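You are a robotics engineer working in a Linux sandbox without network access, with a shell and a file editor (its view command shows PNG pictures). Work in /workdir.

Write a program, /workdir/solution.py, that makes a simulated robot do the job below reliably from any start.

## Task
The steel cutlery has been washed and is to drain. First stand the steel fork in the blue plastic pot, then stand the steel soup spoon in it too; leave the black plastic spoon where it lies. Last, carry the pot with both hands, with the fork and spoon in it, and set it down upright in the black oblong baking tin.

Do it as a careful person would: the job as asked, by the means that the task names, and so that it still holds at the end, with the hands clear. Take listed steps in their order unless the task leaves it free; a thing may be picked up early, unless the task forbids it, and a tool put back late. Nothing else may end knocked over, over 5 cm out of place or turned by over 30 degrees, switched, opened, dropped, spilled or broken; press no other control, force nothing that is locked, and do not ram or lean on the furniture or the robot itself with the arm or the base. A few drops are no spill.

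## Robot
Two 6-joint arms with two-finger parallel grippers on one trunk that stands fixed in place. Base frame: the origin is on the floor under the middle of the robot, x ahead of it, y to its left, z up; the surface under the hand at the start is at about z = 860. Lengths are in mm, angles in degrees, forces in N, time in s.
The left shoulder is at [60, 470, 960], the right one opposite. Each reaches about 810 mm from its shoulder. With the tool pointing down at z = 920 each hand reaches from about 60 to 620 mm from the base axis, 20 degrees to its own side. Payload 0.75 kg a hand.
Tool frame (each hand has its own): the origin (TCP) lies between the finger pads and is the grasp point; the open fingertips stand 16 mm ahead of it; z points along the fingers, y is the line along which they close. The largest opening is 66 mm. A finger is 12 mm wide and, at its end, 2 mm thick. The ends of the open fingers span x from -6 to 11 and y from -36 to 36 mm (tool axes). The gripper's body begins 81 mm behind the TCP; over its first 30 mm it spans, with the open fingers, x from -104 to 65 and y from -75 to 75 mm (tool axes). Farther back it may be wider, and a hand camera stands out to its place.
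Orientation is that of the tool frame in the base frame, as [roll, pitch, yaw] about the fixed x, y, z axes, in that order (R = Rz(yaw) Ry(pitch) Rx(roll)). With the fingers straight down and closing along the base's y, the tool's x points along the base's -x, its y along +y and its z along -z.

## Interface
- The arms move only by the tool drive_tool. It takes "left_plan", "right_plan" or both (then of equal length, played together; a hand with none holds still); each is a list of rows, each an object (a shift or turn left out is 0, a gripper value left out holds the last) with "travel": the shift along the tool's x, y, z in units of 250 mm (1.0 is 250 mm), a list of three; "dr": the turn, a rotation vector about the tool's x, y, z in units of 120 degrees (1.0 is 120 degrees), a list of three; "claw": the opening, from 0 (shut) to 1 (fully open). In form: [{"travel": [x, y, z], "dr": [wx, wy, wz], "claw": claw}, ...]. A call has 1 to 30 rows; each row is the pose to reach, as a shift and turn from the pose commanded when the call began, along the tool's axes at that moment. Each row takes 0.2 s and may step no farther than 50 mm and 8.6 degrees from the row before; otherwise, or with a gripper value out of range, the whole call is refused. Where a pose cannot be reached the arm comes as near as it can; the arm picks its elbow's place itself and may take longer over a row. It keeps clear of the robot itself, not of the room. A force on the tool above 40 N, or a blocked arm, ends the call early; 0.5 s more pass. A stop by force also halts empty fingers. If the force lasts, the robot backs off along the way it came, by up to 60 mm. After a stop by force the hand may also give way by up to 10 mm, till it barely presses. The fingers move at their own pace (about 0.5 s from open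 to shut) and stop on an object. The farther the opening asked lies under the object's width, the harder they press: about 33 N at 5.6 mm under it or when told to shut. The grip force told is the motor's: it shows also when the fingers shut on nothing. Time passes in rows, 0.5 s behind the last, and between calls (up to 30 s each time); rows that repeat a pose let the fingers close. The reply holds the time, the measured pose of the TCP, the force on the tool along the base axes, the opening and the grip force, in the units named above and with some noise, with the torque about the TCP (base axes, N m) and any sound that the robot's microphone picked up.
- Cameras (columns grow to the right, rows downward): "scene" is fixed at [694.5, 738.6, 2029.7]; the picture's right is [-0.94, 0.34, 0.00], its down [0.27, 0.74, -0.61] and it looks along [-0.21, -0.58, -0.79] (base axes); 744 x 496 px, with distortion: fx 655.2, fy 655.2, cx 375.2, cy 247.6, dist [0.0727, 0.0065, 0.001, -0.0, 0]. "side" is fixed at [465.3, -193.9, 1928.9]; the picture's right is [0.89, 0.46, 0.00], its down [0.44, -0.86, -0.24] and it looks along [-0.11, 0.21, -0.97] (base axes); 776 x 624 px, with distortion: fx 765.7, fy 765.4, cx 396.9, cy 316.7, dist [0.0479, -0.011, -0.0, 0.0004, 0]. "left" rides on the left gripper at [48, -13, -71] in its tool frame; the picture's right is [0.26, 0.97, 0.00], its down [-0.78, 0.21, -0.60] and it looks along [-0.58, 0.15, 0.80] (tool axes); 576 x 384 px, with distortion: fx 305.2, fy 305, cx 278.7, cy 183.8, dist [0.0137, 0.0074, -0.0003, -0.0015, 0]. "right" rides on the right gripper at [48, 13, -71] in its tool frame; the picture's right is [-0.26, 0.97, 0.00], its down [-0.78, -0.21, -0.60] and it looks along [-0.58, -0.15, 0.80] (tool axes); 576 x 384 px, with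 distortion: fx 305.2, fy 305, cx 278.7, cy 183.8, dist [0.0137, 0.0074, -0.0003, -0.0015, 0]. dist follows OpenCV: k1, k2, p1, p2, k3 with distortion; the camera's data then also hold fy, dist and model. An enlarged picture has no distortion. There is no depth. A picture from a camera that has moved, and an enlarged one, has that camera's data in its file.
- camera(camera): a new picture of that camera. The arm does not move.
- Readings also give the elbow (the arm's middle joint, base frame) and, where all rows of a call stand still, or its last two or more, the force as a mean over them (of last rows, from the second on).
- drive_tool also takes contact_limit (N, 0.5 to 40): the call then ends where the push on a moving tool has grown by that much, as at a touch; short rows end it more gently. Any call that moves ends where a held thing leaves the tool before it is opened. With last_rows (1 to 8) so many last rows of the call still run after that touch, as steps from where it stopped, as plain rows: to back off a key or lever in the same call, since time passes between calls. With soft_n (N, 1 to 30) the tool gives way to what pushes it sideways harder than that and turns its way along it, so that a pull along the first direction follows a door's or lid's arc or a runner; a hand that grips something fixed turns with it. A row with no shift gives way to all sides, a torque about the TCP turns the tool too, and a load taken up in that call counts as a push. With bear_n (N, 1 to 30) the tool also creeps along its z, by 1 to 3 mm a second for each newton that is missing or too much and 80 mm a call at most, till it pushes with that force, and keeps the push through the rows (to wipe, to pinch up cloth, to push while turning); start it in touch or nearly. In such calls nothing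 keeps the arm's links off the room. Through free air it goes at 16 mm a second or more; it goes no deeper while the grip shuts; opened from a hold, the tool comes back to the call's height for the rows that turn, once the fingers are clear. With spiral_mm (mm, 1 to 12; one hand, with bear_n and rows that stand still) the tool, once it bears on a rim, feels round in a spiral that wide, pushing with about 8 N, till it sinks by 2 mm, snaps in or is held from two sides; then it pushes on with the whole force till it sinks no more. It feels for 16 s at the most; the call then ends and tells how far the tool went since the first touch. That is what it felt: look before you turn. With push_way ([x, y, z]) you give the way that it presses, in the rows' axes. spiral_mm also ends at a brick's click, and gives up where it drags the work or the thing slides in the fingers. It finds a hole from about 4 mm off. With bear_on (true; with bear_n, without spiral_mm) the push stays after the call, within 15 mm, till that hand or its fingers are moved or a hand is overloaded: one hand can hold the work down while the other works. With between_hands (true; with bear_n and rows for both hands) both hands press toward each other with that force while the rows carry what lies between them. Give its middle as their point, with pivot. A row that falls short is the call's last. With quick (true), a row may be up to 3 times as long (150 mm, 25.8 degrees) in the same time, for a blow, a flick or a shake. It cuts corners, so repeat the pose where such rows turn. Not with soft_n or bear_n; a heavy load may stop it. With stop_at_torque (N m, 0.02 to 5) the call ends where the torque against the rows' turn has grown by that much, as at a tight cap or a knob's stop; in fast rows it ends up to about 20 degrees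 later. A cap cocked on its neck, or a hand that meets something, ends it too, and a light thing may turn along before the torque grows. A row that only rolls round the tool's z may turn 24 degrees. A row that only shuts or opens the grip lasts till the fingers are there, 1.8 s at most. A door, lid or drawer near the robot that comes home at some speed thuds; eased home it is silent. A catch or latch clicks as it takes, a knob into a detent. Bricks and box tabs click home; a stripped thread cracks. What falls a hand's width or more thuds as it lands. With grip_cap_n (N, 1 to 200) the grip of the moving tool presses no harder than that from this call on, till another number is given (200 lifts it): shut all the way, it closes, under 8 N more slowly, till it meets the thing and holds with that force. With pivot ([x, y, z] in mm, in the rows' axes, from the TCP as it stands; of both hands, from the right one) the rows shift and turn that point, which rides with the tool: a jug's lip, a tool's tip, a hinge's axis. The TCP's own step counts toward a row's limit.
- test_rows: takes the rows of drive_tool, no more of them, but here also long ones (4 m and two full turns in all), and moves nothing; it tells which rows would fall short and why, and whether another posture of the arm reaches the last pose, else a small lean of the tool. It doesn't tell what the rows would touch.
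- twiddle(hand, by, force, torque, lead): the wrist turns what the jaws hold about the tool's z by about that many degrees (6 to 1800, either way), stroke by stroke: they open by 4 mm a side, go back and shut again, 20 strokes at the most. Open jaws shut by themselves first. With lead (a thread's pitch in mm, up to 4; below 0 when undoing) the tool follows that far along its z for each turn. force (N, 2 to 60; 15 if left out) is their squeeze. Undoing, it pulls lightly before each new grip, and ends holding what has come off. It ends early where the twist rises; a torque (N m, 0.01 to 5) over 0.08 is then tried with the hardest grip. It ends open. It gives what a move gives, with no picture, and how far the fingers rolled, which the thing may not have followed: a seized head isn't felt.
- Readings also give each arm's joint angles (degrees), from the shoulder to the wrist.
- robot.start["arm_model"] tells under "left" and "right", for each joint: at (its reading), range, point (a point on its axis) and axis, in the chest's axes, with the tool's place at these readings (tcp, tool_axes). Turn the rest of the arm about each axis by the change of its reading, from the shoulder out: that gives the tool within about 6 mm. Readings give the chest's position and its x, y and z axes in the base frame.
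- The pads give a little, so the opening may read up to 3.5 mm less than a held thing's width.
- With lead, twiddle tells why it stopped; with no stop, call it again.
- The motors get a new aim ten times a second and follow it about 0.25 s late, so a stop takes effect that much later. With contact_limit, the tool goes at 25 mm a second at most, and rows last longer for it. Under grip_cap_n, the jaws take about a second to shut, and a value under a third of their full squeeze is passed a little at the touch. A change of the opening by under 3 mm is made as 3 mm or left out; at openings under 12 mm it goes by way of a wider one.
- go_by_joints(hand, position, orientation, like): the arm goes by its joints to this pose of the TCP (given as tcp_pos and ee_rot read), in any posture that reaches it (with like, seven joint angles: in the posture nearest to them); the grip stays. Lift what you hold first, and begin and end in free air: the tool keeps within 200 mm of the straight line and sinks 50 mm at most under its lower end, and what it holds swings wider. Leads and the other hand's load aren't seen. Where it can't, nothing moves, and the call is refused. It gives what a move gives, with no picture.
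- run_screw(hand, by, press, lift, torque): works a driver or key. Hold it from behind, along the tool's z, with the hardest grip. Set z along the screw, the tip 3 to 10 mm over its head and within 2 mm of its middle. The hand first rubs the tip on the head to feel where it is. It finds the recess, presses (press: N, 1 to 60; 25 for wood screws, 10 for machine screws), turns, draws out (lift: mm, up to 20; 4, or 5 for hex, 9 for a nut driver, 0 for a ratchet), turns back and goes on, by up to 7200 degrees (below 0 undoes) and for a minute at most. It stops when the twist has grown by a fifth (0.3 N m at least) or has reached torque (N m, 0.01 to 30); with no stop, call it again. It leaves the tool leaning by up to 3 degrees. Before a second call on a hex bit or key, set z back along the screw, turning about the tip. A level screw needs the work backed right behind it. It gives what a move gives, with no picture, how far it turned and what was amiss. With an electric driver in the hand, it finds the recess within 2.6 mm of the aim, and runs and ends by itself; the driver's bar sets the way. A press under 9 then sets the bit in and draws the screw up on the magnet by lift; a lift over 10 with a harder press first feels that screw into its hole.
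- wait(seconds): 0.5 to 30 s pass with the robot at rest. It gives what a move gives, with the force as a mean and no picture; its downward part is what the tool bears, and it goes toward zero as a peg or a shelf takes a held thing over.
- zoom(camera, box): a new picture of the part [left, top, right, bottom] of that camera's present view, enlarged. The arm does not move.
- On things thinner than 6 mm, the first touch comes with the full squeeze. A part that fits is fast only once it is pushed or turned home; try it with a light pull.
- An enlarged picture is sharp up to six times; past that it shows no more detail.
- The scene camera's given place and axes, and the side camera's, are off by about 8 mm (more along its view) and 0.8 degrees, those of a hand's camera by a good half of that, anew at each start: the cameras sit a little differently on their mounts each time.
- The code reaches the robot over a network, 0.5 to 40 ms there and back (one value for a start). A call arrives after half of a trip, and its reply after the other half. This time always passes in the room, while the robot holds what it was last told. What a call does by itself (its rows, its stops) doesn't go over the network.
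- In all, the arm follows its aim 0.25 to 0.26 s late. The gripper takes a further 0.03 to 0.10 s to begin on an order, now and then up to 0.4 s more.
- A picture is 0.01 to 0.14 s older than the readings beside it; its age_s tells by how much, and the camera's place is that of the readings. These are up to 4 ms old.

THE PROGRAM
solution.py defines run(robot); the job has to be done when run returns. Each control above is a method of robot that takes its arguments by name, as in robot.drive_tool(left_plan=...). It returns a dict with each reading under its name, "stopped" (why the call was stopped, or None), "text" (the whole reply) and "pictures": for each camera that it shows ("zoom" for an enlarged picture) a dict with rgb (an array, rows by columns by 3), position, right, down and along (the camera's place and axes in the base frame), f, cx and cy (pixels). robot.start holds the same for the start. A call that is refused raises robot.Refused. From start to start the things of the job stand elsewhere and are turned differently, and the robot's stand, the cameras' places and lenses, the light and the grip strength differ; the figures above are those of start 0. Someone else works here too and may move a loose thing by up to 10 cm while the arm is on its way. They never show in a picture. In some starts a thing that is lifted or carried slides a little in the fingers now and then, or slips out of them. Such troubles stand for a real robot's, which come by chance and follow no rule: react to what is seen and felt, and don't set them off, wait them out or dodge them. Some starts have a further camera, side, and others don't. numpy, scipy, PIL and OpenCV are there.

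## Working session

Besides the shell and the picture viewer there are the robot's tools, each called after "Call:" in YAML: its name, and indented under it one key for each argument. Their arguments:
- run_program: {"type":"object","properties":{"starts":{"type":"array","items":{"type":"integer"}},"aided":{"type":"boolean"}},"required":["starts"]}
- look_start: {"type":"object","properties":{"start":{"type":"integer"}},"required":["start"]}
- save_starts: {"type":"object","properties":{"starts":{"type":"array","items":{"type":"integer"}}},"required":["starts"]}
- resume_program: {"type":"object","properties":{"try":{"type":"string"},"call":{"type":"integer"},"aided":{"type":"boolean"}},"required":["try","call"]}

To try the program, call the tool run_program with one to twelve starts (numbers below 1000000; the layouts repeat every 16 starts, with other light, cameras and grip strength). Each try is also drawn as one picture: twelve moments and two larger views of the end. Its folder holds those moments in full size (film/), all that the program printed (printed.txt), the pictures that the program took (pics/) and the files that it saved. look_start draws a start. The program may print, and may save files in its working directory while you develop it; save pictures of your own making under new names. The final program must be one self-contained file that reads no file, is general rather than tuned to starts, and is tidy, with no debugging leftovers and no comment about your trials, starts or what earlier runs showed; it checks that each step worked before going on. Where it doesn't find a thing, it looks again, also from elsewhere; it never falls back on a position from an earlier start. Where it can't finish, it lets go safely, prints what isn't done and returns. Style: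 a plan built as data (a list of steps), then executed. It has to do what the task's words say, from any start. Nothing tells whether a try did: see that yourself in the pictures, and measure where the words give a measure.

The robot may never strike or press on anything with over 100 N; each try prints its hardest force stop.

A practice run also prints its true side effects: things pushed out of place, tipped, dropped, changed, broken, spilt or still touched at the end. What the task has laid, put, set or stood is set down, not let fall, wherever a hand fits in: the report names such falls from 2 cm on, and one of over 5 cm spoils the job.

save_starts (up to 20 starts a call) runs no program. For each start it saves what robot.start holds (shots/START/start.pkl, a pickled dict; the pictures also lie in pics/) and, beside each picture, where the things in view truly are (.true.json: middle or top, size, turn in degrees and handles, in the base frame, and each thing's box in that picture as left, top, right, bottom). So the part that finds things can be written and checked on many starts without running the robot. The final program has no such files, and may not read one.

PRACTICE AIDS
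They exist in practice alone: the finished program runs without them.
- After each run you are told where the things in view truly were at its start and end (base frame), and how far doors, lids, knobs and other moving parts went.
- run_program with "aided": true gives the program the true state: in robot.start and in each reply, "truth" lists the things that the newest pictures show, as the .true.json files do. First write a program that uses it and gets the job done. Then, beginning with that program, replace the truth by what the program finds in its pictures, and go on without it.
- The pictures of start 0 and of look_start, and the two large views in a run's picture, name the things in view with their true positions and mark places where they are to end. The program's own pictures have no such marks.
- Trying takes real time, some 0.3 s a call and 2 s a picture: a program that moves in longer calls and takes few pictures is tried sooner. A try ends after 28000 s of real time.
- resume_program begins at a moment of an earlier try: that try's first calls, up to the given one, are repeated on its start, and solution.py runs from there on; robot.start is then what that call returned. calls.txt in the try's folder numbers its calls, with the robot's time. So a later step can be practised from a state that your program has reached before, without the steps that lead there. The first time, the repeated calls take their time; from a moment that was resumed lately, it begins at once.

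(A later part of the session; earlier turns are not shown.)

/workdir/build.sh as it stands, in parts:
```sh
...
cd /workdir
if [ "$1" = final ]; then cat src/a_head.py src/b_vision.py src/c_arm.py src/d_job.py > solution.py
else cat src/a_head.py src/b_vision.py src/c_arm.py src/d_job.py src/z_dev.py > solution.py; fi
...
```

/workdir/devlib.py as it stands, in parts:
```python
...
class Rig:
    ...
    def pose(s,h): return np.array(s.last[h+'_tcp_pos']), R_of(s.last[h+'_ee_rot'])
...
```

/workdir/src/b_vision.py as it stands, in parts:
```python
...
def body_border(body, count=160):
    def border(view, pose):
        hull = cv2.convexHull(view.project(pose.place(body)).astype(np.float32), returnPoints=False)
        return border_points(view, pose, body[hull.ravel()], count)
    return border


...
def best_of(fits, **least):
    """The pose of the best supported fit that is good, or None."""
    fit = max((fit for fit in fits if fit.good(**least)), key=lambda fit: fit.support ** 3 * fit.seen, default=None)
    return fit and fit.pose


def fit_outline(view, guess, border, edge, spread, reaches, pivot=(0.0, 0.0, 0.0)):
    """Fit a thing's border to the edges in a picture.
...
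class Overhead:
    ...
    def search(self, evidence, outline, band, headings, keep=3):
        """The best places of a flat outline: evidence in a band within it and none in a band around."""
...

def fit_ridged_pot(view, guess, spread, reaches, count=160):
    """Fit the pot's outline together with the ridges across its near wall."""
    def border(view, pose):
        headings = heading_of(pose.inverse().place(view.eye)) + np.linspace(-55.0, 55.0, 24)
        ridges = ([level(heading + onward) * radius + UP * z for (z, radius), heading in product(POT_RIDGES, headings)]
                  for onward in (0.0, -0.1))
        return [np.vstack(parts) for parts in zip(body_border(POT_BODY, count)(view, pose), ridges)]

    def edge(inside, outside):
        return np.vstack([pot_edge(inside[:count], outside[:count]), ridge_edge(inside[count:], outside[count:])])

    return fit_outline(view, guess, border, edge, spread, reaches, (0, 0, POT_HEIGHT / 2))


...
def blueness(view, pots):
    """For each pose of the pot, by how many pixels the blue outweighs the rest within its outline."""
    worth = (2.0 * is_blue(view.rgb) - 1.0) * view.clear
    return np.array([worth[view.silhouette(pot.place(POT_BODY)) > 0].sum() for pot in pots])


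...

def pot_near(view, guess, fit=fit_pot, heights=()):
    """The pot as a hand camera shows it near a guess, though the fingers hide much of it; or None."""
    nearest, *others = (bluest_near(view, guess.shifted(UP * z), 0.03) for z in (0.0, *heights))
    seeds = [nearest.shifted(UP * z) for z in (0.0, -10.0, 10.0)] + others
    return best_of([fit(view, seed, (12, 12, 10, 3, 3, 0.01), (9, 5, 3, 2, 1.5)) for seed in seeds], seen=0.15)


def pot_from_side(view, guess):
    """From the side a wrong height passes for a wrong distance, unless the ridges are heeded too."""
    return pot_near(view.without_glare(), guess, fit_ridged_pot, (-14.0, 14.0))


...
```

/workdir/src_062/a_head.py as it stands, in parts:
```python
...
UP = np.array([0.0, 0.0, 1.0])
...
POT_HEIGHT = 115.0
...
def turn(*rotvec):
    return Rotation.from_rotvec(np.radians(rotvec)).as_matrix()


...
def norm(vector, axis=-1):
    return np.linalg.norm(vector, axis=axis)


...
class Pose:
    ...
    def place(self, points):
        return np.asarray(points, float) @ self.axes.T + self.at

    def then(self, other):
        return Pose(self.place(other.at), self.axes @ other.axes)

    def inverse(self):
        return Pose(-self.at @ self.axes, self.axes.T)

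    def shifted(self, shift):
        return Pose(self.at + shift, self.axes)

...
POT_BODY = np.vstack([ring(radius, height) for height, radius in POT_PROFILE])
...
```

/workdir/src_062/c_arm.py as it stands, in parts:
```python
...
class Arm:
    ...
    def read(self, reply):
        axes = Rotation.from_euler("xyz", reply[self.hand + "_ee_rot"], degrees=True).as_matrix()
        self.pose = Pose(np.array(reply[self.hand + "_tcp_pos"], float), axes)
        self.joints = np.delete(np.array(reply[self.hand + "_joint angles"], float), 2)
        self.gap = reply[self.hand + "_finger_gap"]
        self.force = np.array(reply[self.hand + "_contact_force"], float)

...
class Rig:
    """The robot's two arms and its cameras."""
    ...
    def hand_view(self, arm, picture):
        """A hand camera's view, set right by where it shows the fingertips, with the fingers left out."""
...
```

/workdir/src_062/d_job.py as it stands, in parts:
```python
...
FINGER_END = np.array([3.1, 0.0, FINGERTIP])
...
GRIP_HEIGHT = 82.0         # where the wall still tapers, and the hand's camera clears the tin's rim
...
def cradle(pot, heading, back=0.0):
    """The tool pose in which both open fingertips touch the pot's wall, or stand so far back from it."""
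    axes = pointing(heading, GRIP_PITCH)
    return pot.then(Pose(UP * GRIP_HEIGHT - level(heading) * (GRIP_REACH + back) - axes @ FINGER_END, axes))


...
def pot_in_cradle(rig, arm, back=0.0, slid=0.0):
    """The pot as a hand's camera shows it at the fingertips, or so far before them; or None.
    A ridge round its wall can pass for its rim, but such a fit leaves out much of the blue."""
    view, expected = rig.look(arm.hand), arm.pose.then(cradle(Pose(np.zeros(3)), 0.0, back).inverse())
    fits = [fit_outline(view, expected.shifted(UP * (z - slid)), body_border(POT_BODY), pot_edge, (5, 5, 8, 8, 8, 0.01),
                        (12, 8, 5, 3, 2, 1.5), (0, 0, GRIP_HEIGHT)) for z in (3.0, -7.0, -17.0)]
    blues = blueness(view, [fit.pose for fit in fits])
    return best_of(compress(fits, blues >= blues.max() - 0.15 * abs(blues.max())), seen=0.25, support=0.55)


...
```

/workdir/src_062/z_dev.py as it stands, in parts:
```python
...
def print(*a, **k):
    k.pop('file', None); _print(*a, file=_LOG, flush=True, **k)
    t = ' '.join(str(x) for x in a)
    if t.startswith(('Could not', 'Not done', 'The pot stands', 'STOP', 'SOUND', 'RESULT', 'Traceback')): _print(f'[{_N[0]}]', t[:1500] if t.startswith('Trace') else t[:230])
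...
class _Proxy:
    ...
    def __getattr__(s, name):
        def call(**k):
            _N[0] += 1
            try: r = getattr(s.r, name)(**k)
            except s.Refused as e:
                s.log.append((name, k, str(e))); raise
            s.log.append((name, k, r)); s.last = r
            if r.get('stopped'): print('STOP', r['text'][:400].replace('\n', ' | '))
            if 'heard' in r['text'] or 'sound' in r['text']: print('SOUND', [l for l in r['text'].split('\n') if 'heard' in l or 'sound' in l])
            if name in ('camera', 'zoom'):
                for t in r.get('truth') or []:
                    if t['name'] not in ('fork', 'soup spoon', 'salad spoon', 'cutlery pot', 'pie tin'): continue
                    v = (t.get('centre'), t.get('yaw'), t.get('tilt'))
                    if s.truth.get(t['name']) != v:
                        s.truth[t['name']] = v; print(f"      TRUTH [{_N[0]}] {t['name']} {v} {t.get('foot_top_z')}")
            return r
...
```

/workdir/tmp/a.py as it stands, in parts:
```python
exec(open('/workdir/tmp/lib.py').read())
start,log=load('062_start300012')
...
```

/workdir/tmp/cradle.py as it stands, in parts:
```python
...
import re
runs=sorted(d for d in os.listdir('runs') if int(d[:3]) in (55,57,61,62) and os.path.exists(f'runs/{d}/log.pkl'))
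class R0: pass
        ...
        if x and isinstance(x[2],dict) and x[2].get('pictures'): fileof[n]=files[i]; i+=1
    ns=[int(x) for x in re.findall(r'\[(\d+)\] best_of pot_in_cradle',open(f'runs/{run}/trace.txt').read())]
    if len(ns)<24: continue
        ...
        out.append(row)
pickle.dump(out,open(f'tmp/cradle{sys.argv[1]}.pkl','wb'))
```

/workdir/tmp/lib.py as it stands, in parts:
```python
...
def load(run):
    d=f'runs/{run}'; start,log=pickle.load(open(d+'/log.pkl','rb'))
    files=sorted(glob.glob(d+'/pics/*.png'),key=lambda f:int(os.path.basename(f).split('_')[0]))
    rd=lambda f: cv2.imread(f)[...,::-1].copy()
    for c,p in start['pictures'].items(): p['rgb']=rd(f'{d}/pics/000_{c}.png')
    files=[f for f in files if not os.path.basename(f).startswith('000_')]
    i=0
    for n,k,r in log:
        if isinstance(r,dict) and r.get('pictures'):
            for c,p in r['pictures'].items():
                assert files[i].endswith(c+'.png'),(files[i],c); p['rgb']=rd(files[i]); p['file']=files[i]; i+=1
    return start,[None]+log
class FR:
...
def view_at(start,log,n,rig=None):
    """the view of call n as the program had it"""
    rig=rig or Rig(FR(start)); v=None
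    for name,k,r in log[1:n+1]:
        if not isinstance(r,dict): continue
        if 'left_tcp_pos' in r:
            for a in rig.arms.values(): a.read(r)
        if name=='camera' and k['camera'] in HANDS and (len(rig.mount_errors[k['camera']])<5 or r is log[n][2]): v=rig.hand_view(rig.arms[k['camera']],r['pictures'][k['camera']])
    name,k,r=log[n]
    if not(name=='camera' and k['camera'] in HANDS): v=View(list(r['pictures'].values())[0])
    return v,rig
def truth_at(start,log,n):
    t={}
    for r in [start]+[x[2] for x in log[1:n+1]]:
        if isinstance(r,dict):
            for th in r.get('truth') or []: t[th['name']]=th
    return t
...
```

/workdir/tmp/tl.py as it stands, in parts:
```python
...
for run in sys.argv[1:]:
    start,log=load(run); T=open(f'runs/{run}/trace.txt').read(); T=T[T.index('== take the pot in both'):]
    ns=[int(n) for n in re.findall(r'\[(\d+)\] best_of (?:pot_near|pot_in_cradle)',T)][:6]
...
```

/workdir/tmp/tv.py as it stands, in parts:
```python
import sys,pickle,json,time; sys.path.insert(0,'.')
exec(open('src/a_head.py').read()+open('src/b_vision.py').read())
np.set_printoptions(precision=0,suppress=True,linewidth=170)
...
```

View /workdir/tmp/a.png

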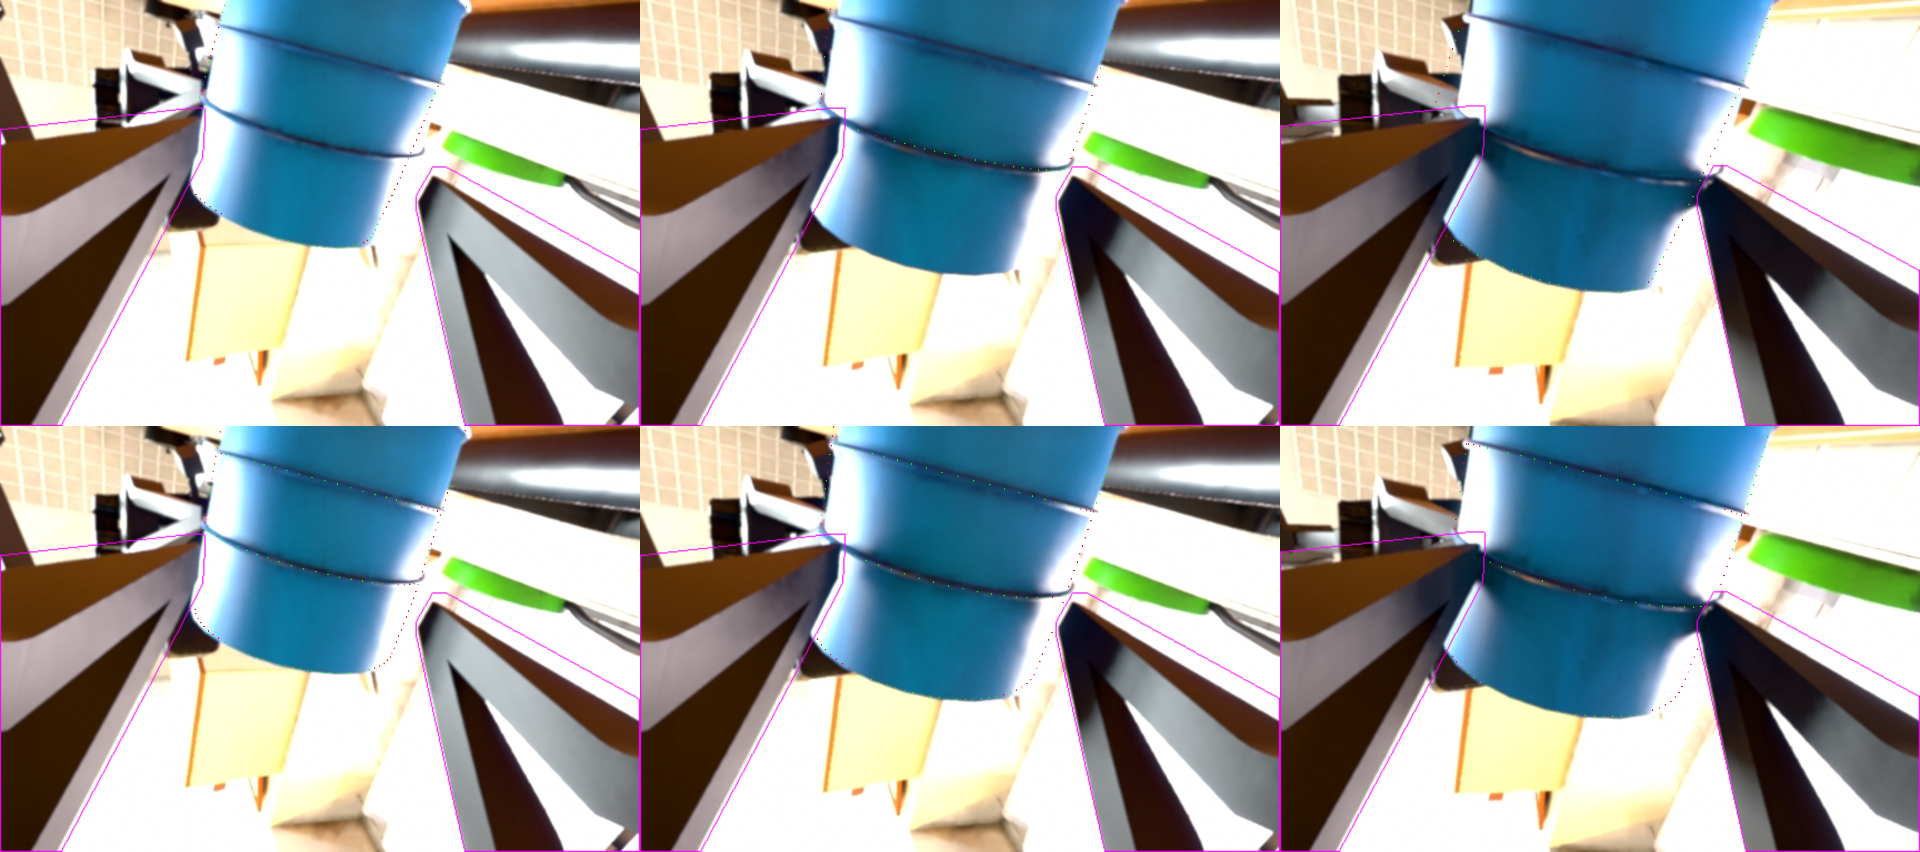

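```bash
cd /workdir && python3 - <<'E'
p='src/b_vision.py'; s=open(p).read()
s=s.replace('''def fit_ridged_pot(view, guess, spread, reaches, count=160):''','''def fit_ridged_pot(view, guess, spread, reaches, pivot=(0, 0, POT_HEIGHT / 2), count=160):''')
s=s.replace('''    return fit_outline(view, guess, border, edge, spread, reaches, (0, 0, POT_HEIGHT / 2))''','''    return fit_outline(view, guess, border, edge, spread, reaches, pivot)''')
open(p,'w').write(s)
E
cat > tmp/cradle2.py <<'E'
exec(open('/workdir/tmp/lib.py').read())
import re
runs=sorted(d for d in os.listdir('runs') if int(d[:3]) in (44,61,62) and os.path.exists(f'runs/{d}/log.pkl'))
def cr(view,arm,back,slid,ridged):
    expected=arm.pose.then(cradle(Pose(np.zeros(3)),0.,back).inverse())
    a=((5,5,8,8,8,.01),(12,8,5,3,2,1.5),(0,0,GRIP_HEIGHT))
    fits=[fit_ridged_pot(view,g,*a) if ridged else fit_outline(view,g,body_border(POT_BODY),pot_edge,*a) for g in (expected.shifted(UP*(z-slid)) for z in (3.,-7.,-17.))]
    blues=blueness(view,[f.pose for f in fits]); fits=list(compress(fits,blues>=blues.max()-.15*abs(blues.max())))
    return max(fits,key=lambda f:f.support**3*f.seen)
out=[]
for run in runs[int(sys.argv[1])::2]:
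    start,log=load(run); rig=Rig(FR(start)); slid=0; h=0; ns=[]; txt=open(f'runs/{run}/trace.txt').read()
    txt=txt[txt.rindex('== take the pot in'):]
    for l in txt.split('\n'):
        m=re.search(r'\[(\d+)\] best_of pot_in_cradle',l)
        if m: ns.append((int(m[1]),slid,h))
        m=re.search(r'steady meant.* h(-?\d+) .*slid ([\d.]+)',l)
        if m: h=float(m[1]); slid=float(m[2])
    pairs=[ns[i:i+2] for i in range(0,len(ns),2)]; pairs=pairs[:1]+pairs[1::2]; stood={}
    for k,pair in enumerate(pairs):
        row=dict(run=run,n=pair[0][0]); t=truth_at(start,log,pair[1][0])['cutlery pot']; row['tilt']=t['tilt']
        for n,slid,h in pair:
            cam=log[n][1]['camera']; arm=rig.arms[cam]
            arm.read(next(x[2] for x in log[n:0:-1] if isinstance(x[2],dict) and 'left_tcp_pos' in x[2]))
            pic=log[n][2]['pictures'][cam]
            for gain in (1,1.35):
                v=rig.hand_view(arm,{**pic,'rgb':(pic['rgb']*float(gain)).clip(0,255)})
                for ridged in (0,1):
                    f=cr(v,arm,10. if k==0 else 0.,slid,ridged); key=(cam,gain,ridged)
                    if k==0: stood[key]=(f.pose,t['centre'])
                    s,c=stood[key]
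                    row[key]=(f.seen,f.support,*np.degrees(f.pose.axes[:2,2]-(turn(0,0,h)@s.axes)[:2,2]),*(f.pose.place(UP*57.5)-s.place(UP*57.5)-(np.array(t['centre'])-c)),f.pose.inverse().then(arm.pose).place(FINGER_END)[2])
        row['k']=k; out.append(row)
pickle.dump(out,open(f'tmp/cradle{sys.argv[1]}.pkl','wb'))
E
(timeout 560 python3 tmp/cradle2.py 0 & timeout 560 python3 tmp/cradle2.py 1; wait)
cat > tmp/cradlesum2.py <<'E'
import pickle,numpy as np
np.set_printoptions(precision=2,suppress=True,linewidth=190)
R=sum((pickle.load(open(f'/workdir/tmp/cradle{i}.pkl','rb')) for i in (0,1)),[])
for gain in (1,1.35):
  for ridged in (0,1):
    A=np.array([[r[(c,gain,ridged)] for c in ('left','right')] for r in R]); T=np.array([r['tilt'] for r in R]); K=np.array([r['k']>0 for r in R])
    print(gain,ridged,len(A),'seen',A[...,0].min().round(2),'sup',np.percentile(A[...,1],[0,5,20,50]),'tilt err',np.percentile(abs(np.linalg.norm(A[K,:,2:4].mean(1),axis=1)-T[K]),[50,90,100]),'l-r lean',np.percentile(np.linalg.norm(A[K,0,2:4]-A[K,1,2:4],axis=1),[50,90,100]),'z err',np.percentile(A[K,:,6].mean(1),[0,10,50,90,100]),'tip',np.percentile(A[~K,:,7].mean(1),[0,50,100]),np.percentile(A[K,:,7].mean(1),[0,10,50,90,100]))
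E
python3 tmp/cradlesum2.py
```

```text
1 0 178 seen 0.3 sup [0.53 0.6  0.76 0.84] tilt err [0.69 1.7  4.74] l-r lean [2.45 4.71 9.27] z err [-34.8   -1.9    0.     1.25   4.03] tip [81.34 83.76 86.33] [68.46 82.37 84.86 90.63 94.32]
1 1 178 seen 0.32 sup [0.36 0.62 0.76 0.84] tilt err [0.39 0.91 7.92] l-r lean [ 0.97  2.15 20.77] z err [-45.23  -2.13  -0.03   1.43   4.19] tip [80.59 82.85 85.44] [79.16 82.08 84.47 90.74 98.97]
1.35 0 178 seen 0.31 sup [0.4  0.53 0.63 0.73] tilt err [0.99 2.56 5.64] l-r lean [ 4.08  8.   18.28] z err [-31.17  -1.79   0.22   2.66   4.25] tip [81.51 83.23 86.37] [66.81 80.96 84.27 90.63 94.34]
1.35 1 178 seen 0.33 sup [0.43 0.56 0.67 0.75] tilt err [0.46 1.2  5.05] l-r lean [ 1.16  2.41 19.8 ] z err [-42.7   -2.05   0.06   1.94   5.13] tip [80.62 82.88 85.45] [79.27 82.15 84.48 90.55 94.16]
```

```bash
cd /workdir && cat >> tmp/cradlesum2.py <<'E'
for r in R:
    a=np.array([[r[(c,1,k)] for c in ('left','right')] for k in (0,1)])
    if a[1,:,1].min()<.6 or np.linalg.norm(a[1,0,2:4]-a[1,1,2:4])>4 or abs(a[1,:,6]).max()>7: print(r['run'],r['n'],r['tilt'],'| plain',a[0,:,1],a[0,:,2:4].ravel().round(),a[0,:,6],a[0,:,7].round(),'| ridged',a[1,:,1],a[1,:,2:4].ravel().round(),a[1,:,6],a[1,:,7].round())
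E
python3 tmp/cradlesum2.py | tail -n +5
```

```text
044_start11 225 12 | plain [0.91 0.85] [-11.   3. -11.   6.] [ 7.81 -2.22] [89. 92.] | ridged [0.87 0.85] [-12.   6. -12.   5.] [ 7.93 -2.37] [89. 93.]
044_start11 231 12 | plain [0.88 0.85] [-11.   2. -11.   5.] [10.98 -2.91] [89. 92.] | ridged [0.85 0.84] [-12.   5. -12.   4.] [10.97 -2.6 ] [89. 93.]
044_start11 238 11 | plain [0.88 0.85] [-11.  -1. -10.   3.] [10.19 -3.15] [89. 91.] | ridged [0.83 0.87] [-11.   2. -11.   1.] [10.15 -2.89] [89. 92.]
044_start11 245 12 | plain [0.89 0.81] [-11.  -3. -10.   2.] [ 8.94 -3.95] [89. 91.] | ridged [0.88 0.84] [-12.  -1. -12.  -0.] [ 8.8  -3.66] [89. 92.]
044_start11 252 12 | plain [0.89 0.85] [-11.  -0. -11.   4.] [ 9.44 -2.92] [89. 91.] | ridged [0.86 0.89] [-12.   2. -12.   2.] [ 9.35 -2.6 ] [89. 92.]
044_start11 258 1 | plain [0.79 0.85] [-1.  1. -0.  4.] [ 8.87 -3.17] [84. 85.] | ridged [0.85 0.86] [-1.  1. -1.  1.] [ 8.72 -2.54] [83. 86.]
061_start300012 277 6 | plain [0.53 0.84] [-2.  4. -2.  3.] [ 0.9  -0.34] [81. 87.] | ridged [0.58 0.82] [-2.  6. -1.  6.] [ 0.38 -0.58] [83. 87.]
061_start300012 316 10 | plain [0.66 0.71] [-0.  9. -1. 11.] [ 0.24 -1.04] [72. 65.] | ridged [0.66 0.52] [-1. 10.  3. 14.] [  1.06 -29.42] [73. 90.]
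061_start300012 323 16 | plain [0.68 0.7 ] [ 0. 11. -3. 16.] [-36.64 -32.95] [96. 85.] | ridged [0.4  0.57] [-2. 10.  1. 18.] [-36.46 -52.85] [ 96. 102.]
061_start300012 329 16 | plain [0.68 0.7 ] [-0. 11. -4. 16.] [-36.4  -32.23] [94. 83.] | ridged [0.36 0.57] [ 2. -3.  2. 18.] [-37.86 -52.6 ] [ 84. 101.]
062_start167 207 11 | plain [0.8  0.83] [ -8.  -4. -10.  -3.] [-8.93  8.23] [87. 84.] | ridged [0.83 0.82] [ -9.  -4. -12.  -5.] [-8.1   8.93] [87. 84.]
062_start167 216 10 | plain [0.81 0.82] [ -6.   3. -11.   4.] [-7.66  7.56] [87. 86.] | ridged [0.82 0.81] [ -8.   3. -11.   4.] [-7.05  7.02] [87. 86.]
062_start167 230 9 | plain [0.83 0.74] [ -6.   0. -10.   3.] [-7.87  5.77] [87. 83.] | ridged [0.86 0.77] [ -8.  -0. -10.   0.] [-7.33  5.04] [86. 84.]
062_start167 236 8 | plain [0.86 0.79] [-6.  0. -9. -0.] [-7.27  4.73] [86. 84.] | ridged [0.86 0.8 ] [-7. -0. -9.  0.] [-7.14  4.13] [86. 84.]
044_start7 215 13 | plain [0.91 0.81] [-12.  -6. -13.  -4.] [-6.87  7.46] [91. 88.] | ridged [0.88 0.85] [-12.  -6. -14.  -5.] [-6.84  8.18] [90. 88.]
044_start7 222 11 | plain [0.91 0.79] [-10.  -3. -11.  -1.] [-6.93  9.63] [90. 88.] | ridged [0.91 0.82] [-11.  -3. -13.  -2.] [-6.91  9.85] [89. 88.]
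044_start7 229 12 | plain [0.92 0.81] [-8.  7. -9.  9.] [-5.43  7.75] [89. 90.] | ridged [0.86 0.81] [ -8.   7. -10.   9.] [-7.05  8.47] [89. 89.]
044_start7 236 11 | plain [0.86 0.69] [-11.   1. -12.   3.] [-6.18  7.5 ] [90. 89.] | ridged [0.87 0.73] [-11.   1. -13.   2.] [-6.92  7.82] [90. 89.]
044_start7 242 11 | plain [0.95 0.72] [-10.   3. -11.   4.] [-5.46  7.45] [90. 89.] | ridged [0.9  0.73] [-10.   3. -12.   4.] [-6.11  7.24] [90. 89.]
062_start300012 190 0 | plain [0.54 0.97] [0. 0. 0. 0.] [0. 0.] [82. 85.] | ridged [0.59 0.94] [0. 0. 0. 0.] [0. 0.] [80. 84.]
062_start300012 211 0 | plain [0.68 0.97] [ 4.  4. -0. -1.] [-0.73 -0.27] [83. 84.] | ridged [0.6  0.88] [-1.  1.  1.  0.] [ 0.71 -0.83] [80. 83.]
062_start300012 235 1 | plain [0.58 0.82] [-7.  4. -1.  0.] [ 3.48 -1.03] [80. 84.] | ridged [0.58 0.83] [ 0.  2. -0.  1.] [ 1.28 -1.41] [80. 84.]
062_start300012 258 2 | plain [0.54 0.73] [-4.  0. -0. -1.] [ 2.07 -1.12] [80. 83.] | ridged [0.6  0.84] [ 0. -2.  1. -0.] [ 0.79 -2.6 ] [80. 84.]
062_start300012 264 2 | plain [0.54 0.79] [-6.  0. -0. -1.] [ 1.84 -1.07] [80. 83.] | ridged [0.58 0.81] [ 1. -1.  0. -1.] [ 0.16 -2.23] [81. 84.]
062_start300012 270 0 | plain [0.6 0.8] [-7.  2. -2.  2.] [ 1.75 -0.98] [80. 80.] | ridged [0.6  0.78] [ 0.  0. -1.  1.] [-0.39 -2.01] [80. 81.]
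```

```bash
cd /workdir && python3 - <<'E'
p='src/b_vision.py'; s=open(p).read()
s=s.replace('''def pot_near(view, guess, fit=fit_pot, heights=()):''','''def pot_near(view, guess, fit=fit_pot, heights=(), support=0.6):''')
s=s.replace('''    return best_of([fit(view, seed, (12, 12, 10, 3, 3, 0.01), (9, 5, 3, 2, 1.5)) for seed in seeds], seen=0.15)
''','''    fits = [fit(view, seed, (12, 12, 10, 3, 3, 0.01), (9, 5, 3, 2, 1.5)) for seed in seeds]
    return best_of(fits, seen=0.15, support=support)
''')
s=s.replace("fit_ridged_pot, (-14.0, 14.0))","fit_ridged_pot, (-14.0, 14.0), 0.52)")
open(p,'w').write(s)
p='src/d_job.py'; s=open(p).read()
old=s[s.index("    fits = [fit_outline(view, expected.shifted(UP * (z - slid))"):s.index("    blues = blueness(view, [fit.pose")]
s=s.replace(old,'''    fits = [fit_ridged_pot(view, expected.shifted(UP * (z - slid)), (5, 5, 8, 8, 8, 0.01), (12, 8, 5, 3, 2, 1.5),
                           (0, 0, GRIP_HEIGHT)) for z in (3.0, -7.0, -17.0)]
''')
s=s.replace("seen=0.25, support=0.55)","seen=0.25, support=0.5)")
open(p,'w').write(s)
E
awk 'length>120' src/[a-d]_*.py; ./build.sh; diff -r src_057 src | grep -v z_dev | head -220
```

```text
2008 solution.py
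diff -r src_057/a_head.py src/a_head.py
31a32
> POT_RIDGES = ((26.5, 44.0), (53.0, 46.4), (79.0, 47.9))
diff -r src_057/b_vision.py src/b_vision.py
59a60,68
>     def without_glare(self):
>         """The view without the patches where the light bleaches the blue plastic."""
>         red, _, blue = np.moveaxis(self.rgb, -1, 0)
>         pale = ((blue > 190) & (red > 100) & (blue > red + 8)).astype(np.uint8)
>         patches = cv2.morphologyEx(pale, cv2.MORPH_OPEN, np.ones((4, 4), np.uint8))
>         twin = copy(self)
>         twin.clear = self.clear * (1 - cv2.dilate(patches, np.ones((5, 5), np.uint8)))
>         return twin
> 
71a81
>     """Orange, or the yellow that it turns into where a bright picture cuts off its red."""
73c83
<     return (red > 70) & (green < 0.84 * red) & (green > 0.42 * red) & (blue < 0.88 * green)
---
>     return (red > 70) & ((green < 0.84 * red) | (red > 247)) & (green > 0.42 * red) & (blue < 0.88 * green)
84a95,98
> def ridge_edge(inside, outside):
>     return 2.5 * np.clip(inside[..., 1] - outside[..., 1], 0.0, 0.4) * (inside[..., 2] > inside[..., 0] + 0.2)
> 
> 
93c107,108
<     return np.maximum(4.0 * paler, 0.4 * norm(step) * ~on_orange)
---
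>     bluer = (step[..., 2] - step[..., 1]) * (outside[..., 0] > 5.54) * (outside[..., 1] > 5.35)
>     return np.max([4.0 * paler, 3.0 * bluer, 0.4 * norm(step) * ~on_orange], 0)
227c242
<         Steel is paler than the counter, and brighter than a dark ground."""
---
>         Steel is paler than the counter, bluer where that is bleached, and brighter than a dark ground."""
229c244
<         tones = np.dstack([logs[..., 1] - logs[..., 0], logs[..., 1]])
---
>         tones = np.dstack([logs[..., 1] - logs[..., 0], logs[..., 1], logs[..., 2] - logs[..., 1]])
236,237c251,253
<             usual = (total[..., :2] + 1e-3 * np.median(tones[counter], 0)) / (total[..., 2:] + 1e-3)
<             paler, brighter = np.moveaxis(tones - usual, -1, 0)
---
>             usual = (total[..., :3] + 1e-3 * np.median(tones[counter], 0)) / (total[..., 3:] + 1e-3)
>             paler, brighter, bluer = np.moveaxis(tones - usual, -1, 0)
>             paler = np.where(usual[..., 0] > -0.2, np.maximum(paler, 0.6 * bluer), paler)
310a327,340
> def fit_ridged_pot(view, guess, spread, reaches, pivot=(0, 0, POT_HEIGHT / 2), count=160):
>     """Fit the pot's outline together with the ridges across its near wall."""
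>     def border(view, pose):
>         headings = heading_of(pose.inverse().place(view.eye)) + np.linspace(-55.0, 55.0, 24)
>         ridges = ([level(heading + onward) * radius + UP * z for (z, radius), heading in product(POT_RIDGES, headings)]
>                   for onward in (0.0, -0.1))
>         return [np.vstack(parts) for parts in zip(body_border(POT_BODY, count)(view, pose), ridges)]
> 
>     def edge(inside, outside):
>         return np.vstack([pot_edge(inside[:count], outside[:count]), ridge_edge(inside[count:], outside[count:])])
> 
>     return fit_outline(view, guess, border, edge, spread, reaches, pivot)
> 
> 
332,334c362,363
< def pot_near(view, guess, heights=()):
<     """The pot as a hand camera shows it near a guess, though the fingers hide much of it; or None.
<     From the side, a wrong height passes for a wrong distance, so there other heights are to be tried too."""
---
> def pot_near(view, guess, fit=fit_pot, heights=(), support=0.6):
>     """The pot as a hand camera shows it near a guess, though the fingers hide much of it; or None."""
337,338c366,372
<     fits = [fit_pot(view, seed, (12, 12, 10, 3, 3, 0.01), (9, 5, 3, 2, 1.5)) for seed in seeds]
<     return best_of(fits, seen=0.15, support=0.6)
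---
>     fits = [fit(view, seed, (12, 12, 10, 3, 3, 0.01), (9, 5, 3, 2, 1.5)) for seed in seeds]
>     return best_of(fits, seen=0.15, support=support)
> 
> 
> def pot_from_side(view, guess):
>     """From the side a wrong height passes for a wrong distance, unless the ridges are heeded too."""
>     return pot_near(view.without_glare(), guess, fit_ridged_pot, (-14.0, 14.0), 0.52)
diff -r src_057/d_job.py src/d_job.py
530a531
> WALL_MARGIN = 58.0         # the least distance from the pot's axis to the tin's outer edge
551a553
>     lean: np.ndarray = field(default_factory=lambda: np.zeros(3))      # how far its axis was last seen off plumb
646,647c648,649
<     fits = [fit_outline(view, expected.shifted(UP * (z - slid)), body_border(POT_BODY), pot_edge, (5, 5, 8, 8, 8, 0.01),
<                         (12, 8, 5, 3, 2, 1.5), (0, 0, GRIP_HEIGHT)) for z in (3.0, -7.0, -17.0)]
---
>     fits = [fit_ridged_pot(view, expected.shifted(UP * (z - slid)), (5, 5, 8, 8, 8, 0.01), (12, 8, 5, 3, 2, 1.5),
>                            (0, 0, GRIP_HEIGHT)) for z in (3.0, -7.0, -17.0)]
649c651
<     return best_of(compress(fits, blues >= blues.max() - 0.15 * abs(blues.max())), seen=0.25, support=0.55)
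---
>     return best_of(compress(fits, blues >= blues.max() - 0.15 * abs(blues.max())), seen=0.25, support=0.5)
665c667
<             pot = pot_near(rig.look(arm.hand), pots[arm], (-14.0, 14.0))
---
>             pot = pot_from_side(rig.look(arm.hand), pots[arm])
729c731
<     lean, carry.above = np.mean(leans, 0) @ carry.across, miss[2]
---
>     carry.lean, carry.above = np.mean(leans, 0) * [1, 1, 0], miss[2]
731c733
<         carry.trim(arm, 0.45 * arm.side * GRIP_REACH * lean * UP - 0.5 * miss)
---
>         carry.trim(arm, 0.45 * arm.side * GRIP_REACH * (carry.lean @ carry.across) * UP - 0.5 * miss)
789c791,792
<     """Lower the pot till it is seen not to follow any more, and let go."""
---
>     """Lower the pot till it is seen not to follow any more, and let go.  A leaning pot lands on the edge
>     of its foot first, and is righted by going on down."""
795c798
<         if carry.height < 8.0 and carry.above > 5.0:
---
>         if carry.height < 8.0 and carry.above > 5.0 + POT_PROFILE[0][1] * norm(carry.lean):
841a845,869
> def sight_carried_pot(job):
>     """Take the pot to be where the fixed cameras show it against the tin, as far as the hands leave it in view."""
>     carry, misses = job.carry, []
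>     for camera, (_, tin) in carry.tins.items():
>         view, expected = job.rig.look(camera), carry.pot.shifted(tin.at - job.room.tin.at)
>         pot = bluest_near(view, expected, 0.03)
>         if blueness(view, [pot])[0] > 0.2 * view.silhouette(pot.place(POT_BODY)).sum():
>             misses.append(pot.at - expected.at)
>     miss = np.mean(misses or [np.zeros(3)], 0)
>     carry.pot, carry.origin, carry.offset = carry.pot.shifted(miss), carry.origin.shifted(miss), carry.offset - miss
> 
> 
> def bring_over_tin(job):
>     carry = job.carry
>     spot = choose_spot(carry.headings, carry.pot, spots_in(job.room.tin))[1]
>     if not spot:
>         put_pot_back(job)
>         raise Setback("the tin is out of reach with this hold on the pot")
>     if carry.height < LIFT - 5.0:
>         move_pot(job, raised(carry.pot, LIFT), 14.0, heedful=True)
>     move_pot(job, raised(spot, LIFT), 28.0, heedful=True)
>     check_tin_has_stayed(job)
>     sight_carried_pot(job)
> 
> 
843c871
<     """Carry the pot over the tin, unless it has got there before a setback, and lower it."""
---
>     """Carry the pot till it is seen to hang clear of the tin's wall, and lower it."""
845,852c873,877
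<     if not is_within(carry.pot, job.room.tin, 58.0):
<         spot = choose_spot(carry.headings, carry.pot, spots_in(job.room.tin))[1]
<         if not spot:
<             put_pot_back(job)
<             raise Setback("the tin is out of reach with this hold on the pot")
<         if carry.height < LIFT - 5.0:
<             move_pot(job, raised(carry.pot, LIFT), 14.0, heedful=True)
<         move_pot(job, raised(spot, LIFT), 28.0, heedful=True)
---
>     for _ in range(3):
>         if not is_within(carry.pot, job.room.tin, WALL_MARGIN):
>             bring_over_tin(job)
>     if not is_within(carry.pot, job.room.tin, WALL_MARGIN):
>         raise Setback("it hangs over the tin's wall")
854d878
<         check_tin_has_stayed(job)
857c881
<     check_tin_has_stayed(job)
---
>         check_tin_has_stayed(job)
861a886,887
>     """A pot that is neither where it was let go nor plainly upright is not counted as standing."""
>     let_go = job.room.pot
862a889,891
>     if norm(found["pot"].at - let_go.at) > 45.0 and not any(find_pot(view, 0.75) for view in job.rig.wide.values()):
>         job.room.pot = let_go
>         raise Setback("it may have fallen over")
50c50,53
<     print(f"   [{_N[0]}] steady meant={c.pot.at} h{c.pot.heading:.0f} force {c.above:.1f} slid {c.slid:.1f} trims", [(p.at - before[a]) @ c.pot.axes.T for a, p in c.aims.items()])
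---
>     print(f"   [{_N[0]}] steady meant={c.pot.at} h{c.pot.heading:.0f} force {c.above:.1f} slid {c.slid:.1f} lean {np.degrees(c.lean[:2])} trims", [(p.at - before[a]) @ c.pot.axes.T for a, p in c.aims.items()])
> _sight = sight_carried_pot
> def sight_carried_pot(job):
>     b = job.carry.pot.at; _sight(job); print(f"   [{_N[0]}] sighted miss", job.carry.pot.at - b, 'local', job.room.tin.inverse().place(job.carry.pot.at))
```

Call:
run_program:
  starts: [300012,149,161,141,162,170,171,172,173,174,175,176]

```text
start 300012: the program ran to its end; ended at 314 s after 265 calls; force stops 0; side effects: none; picture: runs/063_start300012/film.png
truly, at the start (base frame, mm): fork middle [294.0, 230.0, 863.0], turned -90.0 degrees; cutlery pot middle [381.0, 177.0, 918.0], turned -123.0 degrees; soup spoon middle [271.0, -64.0, 863.0], turned -112.0 degrees; pie tin middle [632.0, 204.0, 877.0], turned -82.0 degrees; salad spoon middle [324.0, 400.0, 863.0], turned -90.0 degrees; drinking bottle cap middle [600.0, 560.0, 1077.0], turned -90.0 degrees
truly, at the end (base frame, mm): fork middle [610.0, 114.0, 948.0], turned 158.0 degrees; cutlery pot middle [587.0, 123.0, 922.0], turned -140.0 degrees; soup spoon middle [602.0, 114.0, 947.0], turned 160.0 degrees; pie tin middle [632.0, 204.0, 877.0], turned -82.0 degrees; salad spoon middle [324.0, 400.0, 863.0], turned -90.0 degrees
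[265] The pot stands in the tin with the fork and the spoon in it.

start 149: the program ran to its end; ended at 380 s after 316 calls; force stops 0; side effects: none; picture: runs/063_start149/film.png
truly, at the start (base frame, mm): fork middle [364.0, 225.0, 863.0], turned -12.0 degrees; cutlery pot middle [265.0, 132.0, 918.0], turned -4.0 degrees; soup spoon middle [309.0, -162.0, 863.0], turned 174.0 degrees; pie tin middle [571.0, 24.0, 877.0], turned -86.0 degrees; salad spoon middle [324.0, 400.0, 863.0], turned -90.0 degrees
truly, at the end (base frame, mm): fork middle [578.0, 29.0, 945.0], turned -179.0 degrees; cutlery pot middle [558.0, 22.0, 922.0], turned -2.0 degrees; soup spoon middle [563.0, 40.0, 946.0], turned -113.0 degrees; pie tin middle [571.0, 24.0, 877.0], turned -86.0 degrees; salad spoon middle [324.0, 400.0, 863.0], turned -90.0 degrees
truly, parts that move: cutlery drawer slides from 0 (shut) to 351 (open) mm: 0 at the start, 0 to 0 on the way, 0 at the end; utensil drawer slides from 0 (shut) to 351 (open) mm: 0 at the start, 0 to 0 on the way, 0 at the end
[17] Could not pick up the fork: the fork is no longer under the hand.
[33] Could not pick up the fork: the fork is no longer under the hand.
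[72] Could not stand the fork in the pot: the pot is not under the hand.
[316] The pot stands in the tin with the fork and the spoon in it.

start 161: the program ran to its end; ended at 327 s after 270 calls; force stops 0; side effects: none; picture: runs/063_start161/film.png
truly, at the start (base frame, mm): fork middle [273.0, 229.0, 863.0], turned 102.0 degrees; cutlery pot middle [374.0, 100.0, 918.0], turned -90.0 degrees; soup spoon middle [275.0, -124.0, 863.0], turned -107.0 degrees; pie tin middle [620.0, 81.0, 877.0], turned 101.0 degrees; salad spoon middle [344.0, 400.0, 863.0], turned -90.0 degrees
truly, at the end (base frame, mm): fork middle [592.0, 49.0, 947.0], turned 165.0 degrees; cutlery pot middle [569.0, 51.0, 922.0], turned -87.0 degrees; soup spoon middle [582.0, 38.0, 946.0], turned 154.0 degrees; pie tin middle [620.0, 81.0, 877.0], turned 101.0 degrees; salad spoon middle [344.0, 400.0, 863.0], turned -90.0 degrees
[270] The pot stands in the tin with the fork and the spoon in it.

start 141: the program ran to its end; ended at 333 s after 272 calls; force stops 0; side effects: none; picture: runs/063_start141/film.png
truly, at the start (base frame, mm): fork middle [290.0, 156.0, 863.0], turned 10.0 degrees; cutlery pot middle [353.0, 50.0, 918.0], turned -90.0 degrees; soup spoon middle [291.0, -184.0, 863.0], turned -104.0 degrees; pie tin middle [603.0, 39.0, 877.0], turned 86.0 degrees; salad spoon middle [323.0, 350.0, 863.0], turned -90.0 degrees
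truly, at the end (base frame, mm): fork middle [577.0, 60.0, 946.0], turned -172.0 degrees; cutlery pot middle [559.0, 45.0, 922.0], turned -90.0 degrees; soup spoon middle [568.0, 63.0, 946.0], turned -134.0 degrees; pie tin middle [603.0, 39.0, 877.0], turned 86.0 degrees; salad spoon middle [323.0, 350.0, 863.0], turned -90.0 degrees
truly, parts that move: utensil drawer slides from 0 (shut) to 351 (open) mm: 0 at the start, 0 to 0 on the way, 0 at the end; cutlery drawer slides from 0 (shut) to 351 (open) mm: 0 at the start, 0 to 0 on the way, 0 at the end
[272] The pot stands in the tin with the fork and the spoon in it.

start 162: the program ran to its end; ended at 317 s after 265 calls; force stops 0; side effects: none; picture: runs/063_start162/film.png
truly, at the start (base frame, mm): fork middle [279.0, 187.0, 863.0], turned -89.0 degrees; cutlery pot middle [376.0, 50.0, 918.0], turned -90.0 degrees; soup spoon middle [276.0, -53.0, 862.0], turned 15.0 degrees; pie tin middle [610.0, 13.0, 877.0], turned 0.0 degrees; salad spoon middle [346.0, 350.0, 863.0], turned -90.0 degrees; drinking bottle cap middle [600.0, 510.0, 1077.0], turned -90.0 degrees
truly, at the end (base frame, mm): fork middle [572.0, 29.0, 946.0], turned -172.0 degrees; cutlery pot middle [554.0, 15.0, 922.0], turned -92.0 degrees; soup spoon middle [564.0, 31.0, 945.0], turned -130.0 degrees; pie tin middle [610.0, 13.0, 877.0], turned 0.0 degrees; salad spoon middle [346.0, 350.0, 863.0], turned -90.0 degrees
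truly, parts that move: utensil drawer slides from 0 (shut) to 351 (open) mm: 0 at the start, 0 to 0 on the way, 0 at the end
[185] Could not set the pot down in the tin: it has slid between the fingers.
[265] The pot stands in the tin with the fork and the spoon in it.

start 170: the program ran to its end; ended at 311 s after 267 calls; force stops 0; side effects: none; picture: runs/063_start170/film.png
truly, at the start (base frame, mm): fork middle [303.0, 180.0, 863.0], turned -90.0 degrees; cutlery pot middle [386.0, 129.0, 918.0], turned -17.0 degrees; soup spoon middle [427.0, -106.0, 863.0], turned 92.0 degrees; pie tin middle [605.0, 119.0, 877.0], turned -90.0 degrees; salad spoon middle [333.0, 350.0, 863.0], turned -90.0 degrees; drinking bottle cap middle [600.0, 510.0, 1077.0], turned -90.0 degrees
truly, at the end (base frame, mm): fork middle [569.0, 86.0, 945.0], turned -179.0 degrees; cutlery pot middle [550.0, 77.0, 922.0], turned -15.0 degrees; soup spoon middle [571.0, 70.0, 948.0], turned -164.0 degrees; pie tin middle [605.0, 119.0, 877.0], turned -90.0 degrees; salad spoon middle [333.0, 350.0, 863.0], turned -90.0 degrees
[267] The pot stands in the tin with the fork and the spoon in it.

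start 171: the program ran to its end; ended at 320 s after 271 calls; force stops 0; side effects: none; picture: runs/063_start171/film.png
truly, at the start (base frame, mm): fork middle [288.0, 234.0, 863.0], turned -28.0 degrees; cutlery pot middle [275.0, 99.0, 918.0], turned 23.0 degrees; soup spoon middle [320.0, -155.0, 863.0], turned 169.0 degrees; pie tin middle [636.0, 95.0, 877.0], turned -88.0 degrees; salad spoon middle [352.0, 400.0, 863.0], turned -90.0 degrees
truly, at the end (base frame, mm): fork middle [598.0, 43.0, 946.0], turned 138.0 degrees; cutlery pot middle [579.0, 50.0, 922.0], turned -2.0 degrees; soup spoon middle [594.0, 64.0, 946.0], turned -159.0 degrees; pie tin middle [636.0, 95.0, 877.0], turned -88.0 degrees; salad spoon middle [352.0, 400.0, 863.0], turned -90.0 degrees
truly, parts that move: cutlery drawer slides from 0 (shut) to 351 (open) mm: 0 at the start, 0 to 0 on the way, 0 at the end; utensil drawer slides from 0 (shut) to 351 (open) mm: 0 at the start, 0 to 0 on the way, 0 at the end
[271] The pot stands in the tin with the fork and the spoon in it.

start 172: the program ran to its end; ended at 367 s after 314 calls; force stops 0; side effects: none; picture: runs/063_start172/film.png
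truly, at the start (base frame, mm): fork middle [294.0, 230.0, 863.0], turned -90.0 degrees; cutlery pot middle [381.0, 177.0, 918.0], turned -123.0 degrees; soup spoon middle [271.0, -64.0, 863.0], turned -112.0 degrees; pie tin middle [632.0, 204.0, 877.0], turned -82.0 degrees; salad spoon middle [324.0, 400.0, 863.0], turned -90.0 degrees
truly, at the end (base frame, mm): fork middle [615.0, 107.0, 947.0], turned 150.0 degrees; cutlery pot middle [593.0, 114.0, 922.0], turned -138.0 degrees; soup spoon middle [607.0, 100.0, 947.0], turned 154.0 degrees; pie tin middle [632.0, 204.0, 877.0], turned -82.0 degrees; salad spoon middle [324.0, 400.0, 863.0], turned -90.0 degrees
truly, parts that move: cutlery drawer slides from 0 (shut) to 351 (open) mm: 0 at the start, 0 to 0 on the way, 0 at the end
[14] Could not pick up the fork: the fork is no longer under the hand.
[113] STOP time: 146.3 | left_tcp_pos: [290.1, -13.4, 943.6] | left_ee_rot: [180.0, 9.9, 68.3] | left_contact_force: [4.9, -10.2, 3.2] | left_wrist_torque: [0.38, 0.07, -0.01] | left_finger_gap: 0.0 | left_gripper_force: 26.0 | left_joi
[113] Could not pick up the spoon: stopped in row 8 (left hand): the held thing left the tool; the commanded pose is now the measured one.
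[114] Could not stand the spoon in the pot: the spoon is not in the hand.
[314] The pot stands in the tin with the fork and the spoon in it.

start 173: the program ran to its end; ended at 348 s after 278 calls; force stops 0; side effects: none; picture: runs/063_start173/film.png
truly, at the start (base frame, mm): fork middle [290.0, 156.0, 863.0], turned 10.0 degrees; cutlery pot middle [353.0, 50.0, 918.0], turned -90.0 degrees; soup spoon middle [291.0, -184.0, 863.0], turned -104.0 degrees; pie tin middle [603.0, 39.0, 877.0], turned 86.0 degrees; salad spoon middle [323.0, 350.0, 863.0], turned -90.0 degrees
truly, at the end (base frame, mm): fork middle [589.0, 43.0, 948.0], turned -154.0 degrees; cutlery pot middle [565.0, 41.0, 922.0], turned -75.0 degrees; soup spoon middle [578.0, 54.0, 946.0], turned -145.0 degrees; pie tin middle [603.0, 39.0, 877.0], turned 86.0 degrees; salad spoon middle [323.0, 350.0, 863.0], turned -90.0 degrees
truly, parts that move: utensil drawer slides from 0 (shut) to 351 (open) mm: 0 at the start, 0 to 0 on the way, 0 at the end; cutlery drawer slides from 0 (shut) to 351 (open) mm: 0 at the start, 0 to 0 on the way, 0 at the end
[278] The pot stands in the tin with the fork and the spoon in it.

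start 174: the program ran to its end; ended at 357 s after 298 calls; force stops 0; side effects: none; picture: runs/063_start174/film.png
truly, at the start (base frame, mm): fork middle [263.0, 169.0, 863.0], turned -154.0 degrees; cutlery pot middle [366.0, 50.0, 918.0], turned -90.0 degrees; soup spoon middle [313.0, -117.0, 863.0], turned 67.0 degrees; pie tin middle [588.0, 65.0, 877.0], turned 104.0 degrees; salad spoon middle [336.0, 350.0, 863.0], turned -90.0 degrees
truly, at the end (base frame, mm): fork middle [568.0, 54.0, 944.0], turned 169.0 degrees; cutlery pot middle [548.0, 55.0, 922.0], turned -87.0 degrees; soup spoon middle [568.0, 41.0, 950.0], turned -173.0 degrees; pie tin middle [588.0, 65.0, 877.0], turned 105.0 degrees; salad spoon middle [336.0, 350.0, 863.0], turned -90.0 degrees; mug middle [377.0, 657.0, 905.0], turned -100.0 degrees
truly, parts that move: cutlery drawer slides from 0 (shut) to 351 (open) mm: 0 at the start, 0 to 0 on the way, 0 at the end
[14] Could not pick up the fork: the fork is no longer under the hand.
[298] The pot stands in the tin with the fork and the spoon in it.

start 175: the program ran to its end; ended at 359 s after 281 calls; force stops 0; side effects: none; picture: runs/063_start175/film.png
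truly, at the start (base frame, mm): fork middle [289.0, 191.0, 863.0], turned -169.0 degrees; cutlery pot middle [386.0, -48.0, 918.0], turned -153.0 degrees; soup spoon middle [244.0, 46.0, 863.0], turned 77.0 degrees; pie tin middle [611.0, -80.0, 877.0], turned -95.0 degrees; salad spoon middle [347.0, 350.0, 863.0], turned -90.0 degrees
truly, at the end (base frame, mm): fork middle [595.0, -52.0, 948.0], turned 140.0 degrees; cutlery pot middle [577.0, -37.0, 922.0], turned -152.0 degrees; soup spoon middle [593.0, -42.0, 947.0], turned 144.0 degrees; pie tin middle [611.0, -80.0, 877.0], turned -95.0 degrees; salad spoon middle [347.0, 350.0, 863.0], turned -90.0 degrees
truly, parts that move: cutlery drawer slides from 0 (shut) to 351 (open) mm: 0 at the start, 0 to 0 on the way, 0 at the end; utensil drawer slides from 0 (shut) to 351 (open) mm: 0 at the start, 0 to 0 on the way, 0 at the end
[20] Could not pick up the fork: the fork is no longer under the hand.
[281] The pot stands in the tin with the fork and the spoon in it.

start 176: the program ran to its end; ended at 353 s after 285 calls; force stops 0; side effects: none; picture: runs/063_start176/film.png
truly, at the start (base frame, mm): fork middle [294.0, 180.0, 863.0], turned -90.0 degrees; cutlery pot middle [372.0, 57.0, 918.0], turned -92.0 degrees; soup spoon middle [368.0, -143.0, 863.0], turned -97.0 degrees; pie tin middle [631.0, 47.0, 877.0], turned 99.0 degrees; salad spoon middle [324.0, 350.0, 863.0], turned -90.0 degrees; drinking bottle cap middle [600.0, 510.0, 1077.0], turned -90.0 degrees
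truly, at the end (base frame, mm): fork middle [619.0, 47.0, 947.0], turned 166.0 degrees; cutlery pot middle [598.0, 43.0, 922.0], turned -94.0 degrees; soup spoon middle [610.0, 60.0, 946.0], turned -148.0 degrees; pie tin middle [631.0, 47.0, 877.0], turned 99.0 degrees; salad spoon middle [324.0, 350.0, 863.0], turned -90.0 degrees
[199] Could not lift the pot: it has slid between the fingers.
[285] The pot stands in the tin with the fork and the spoon in it.
```

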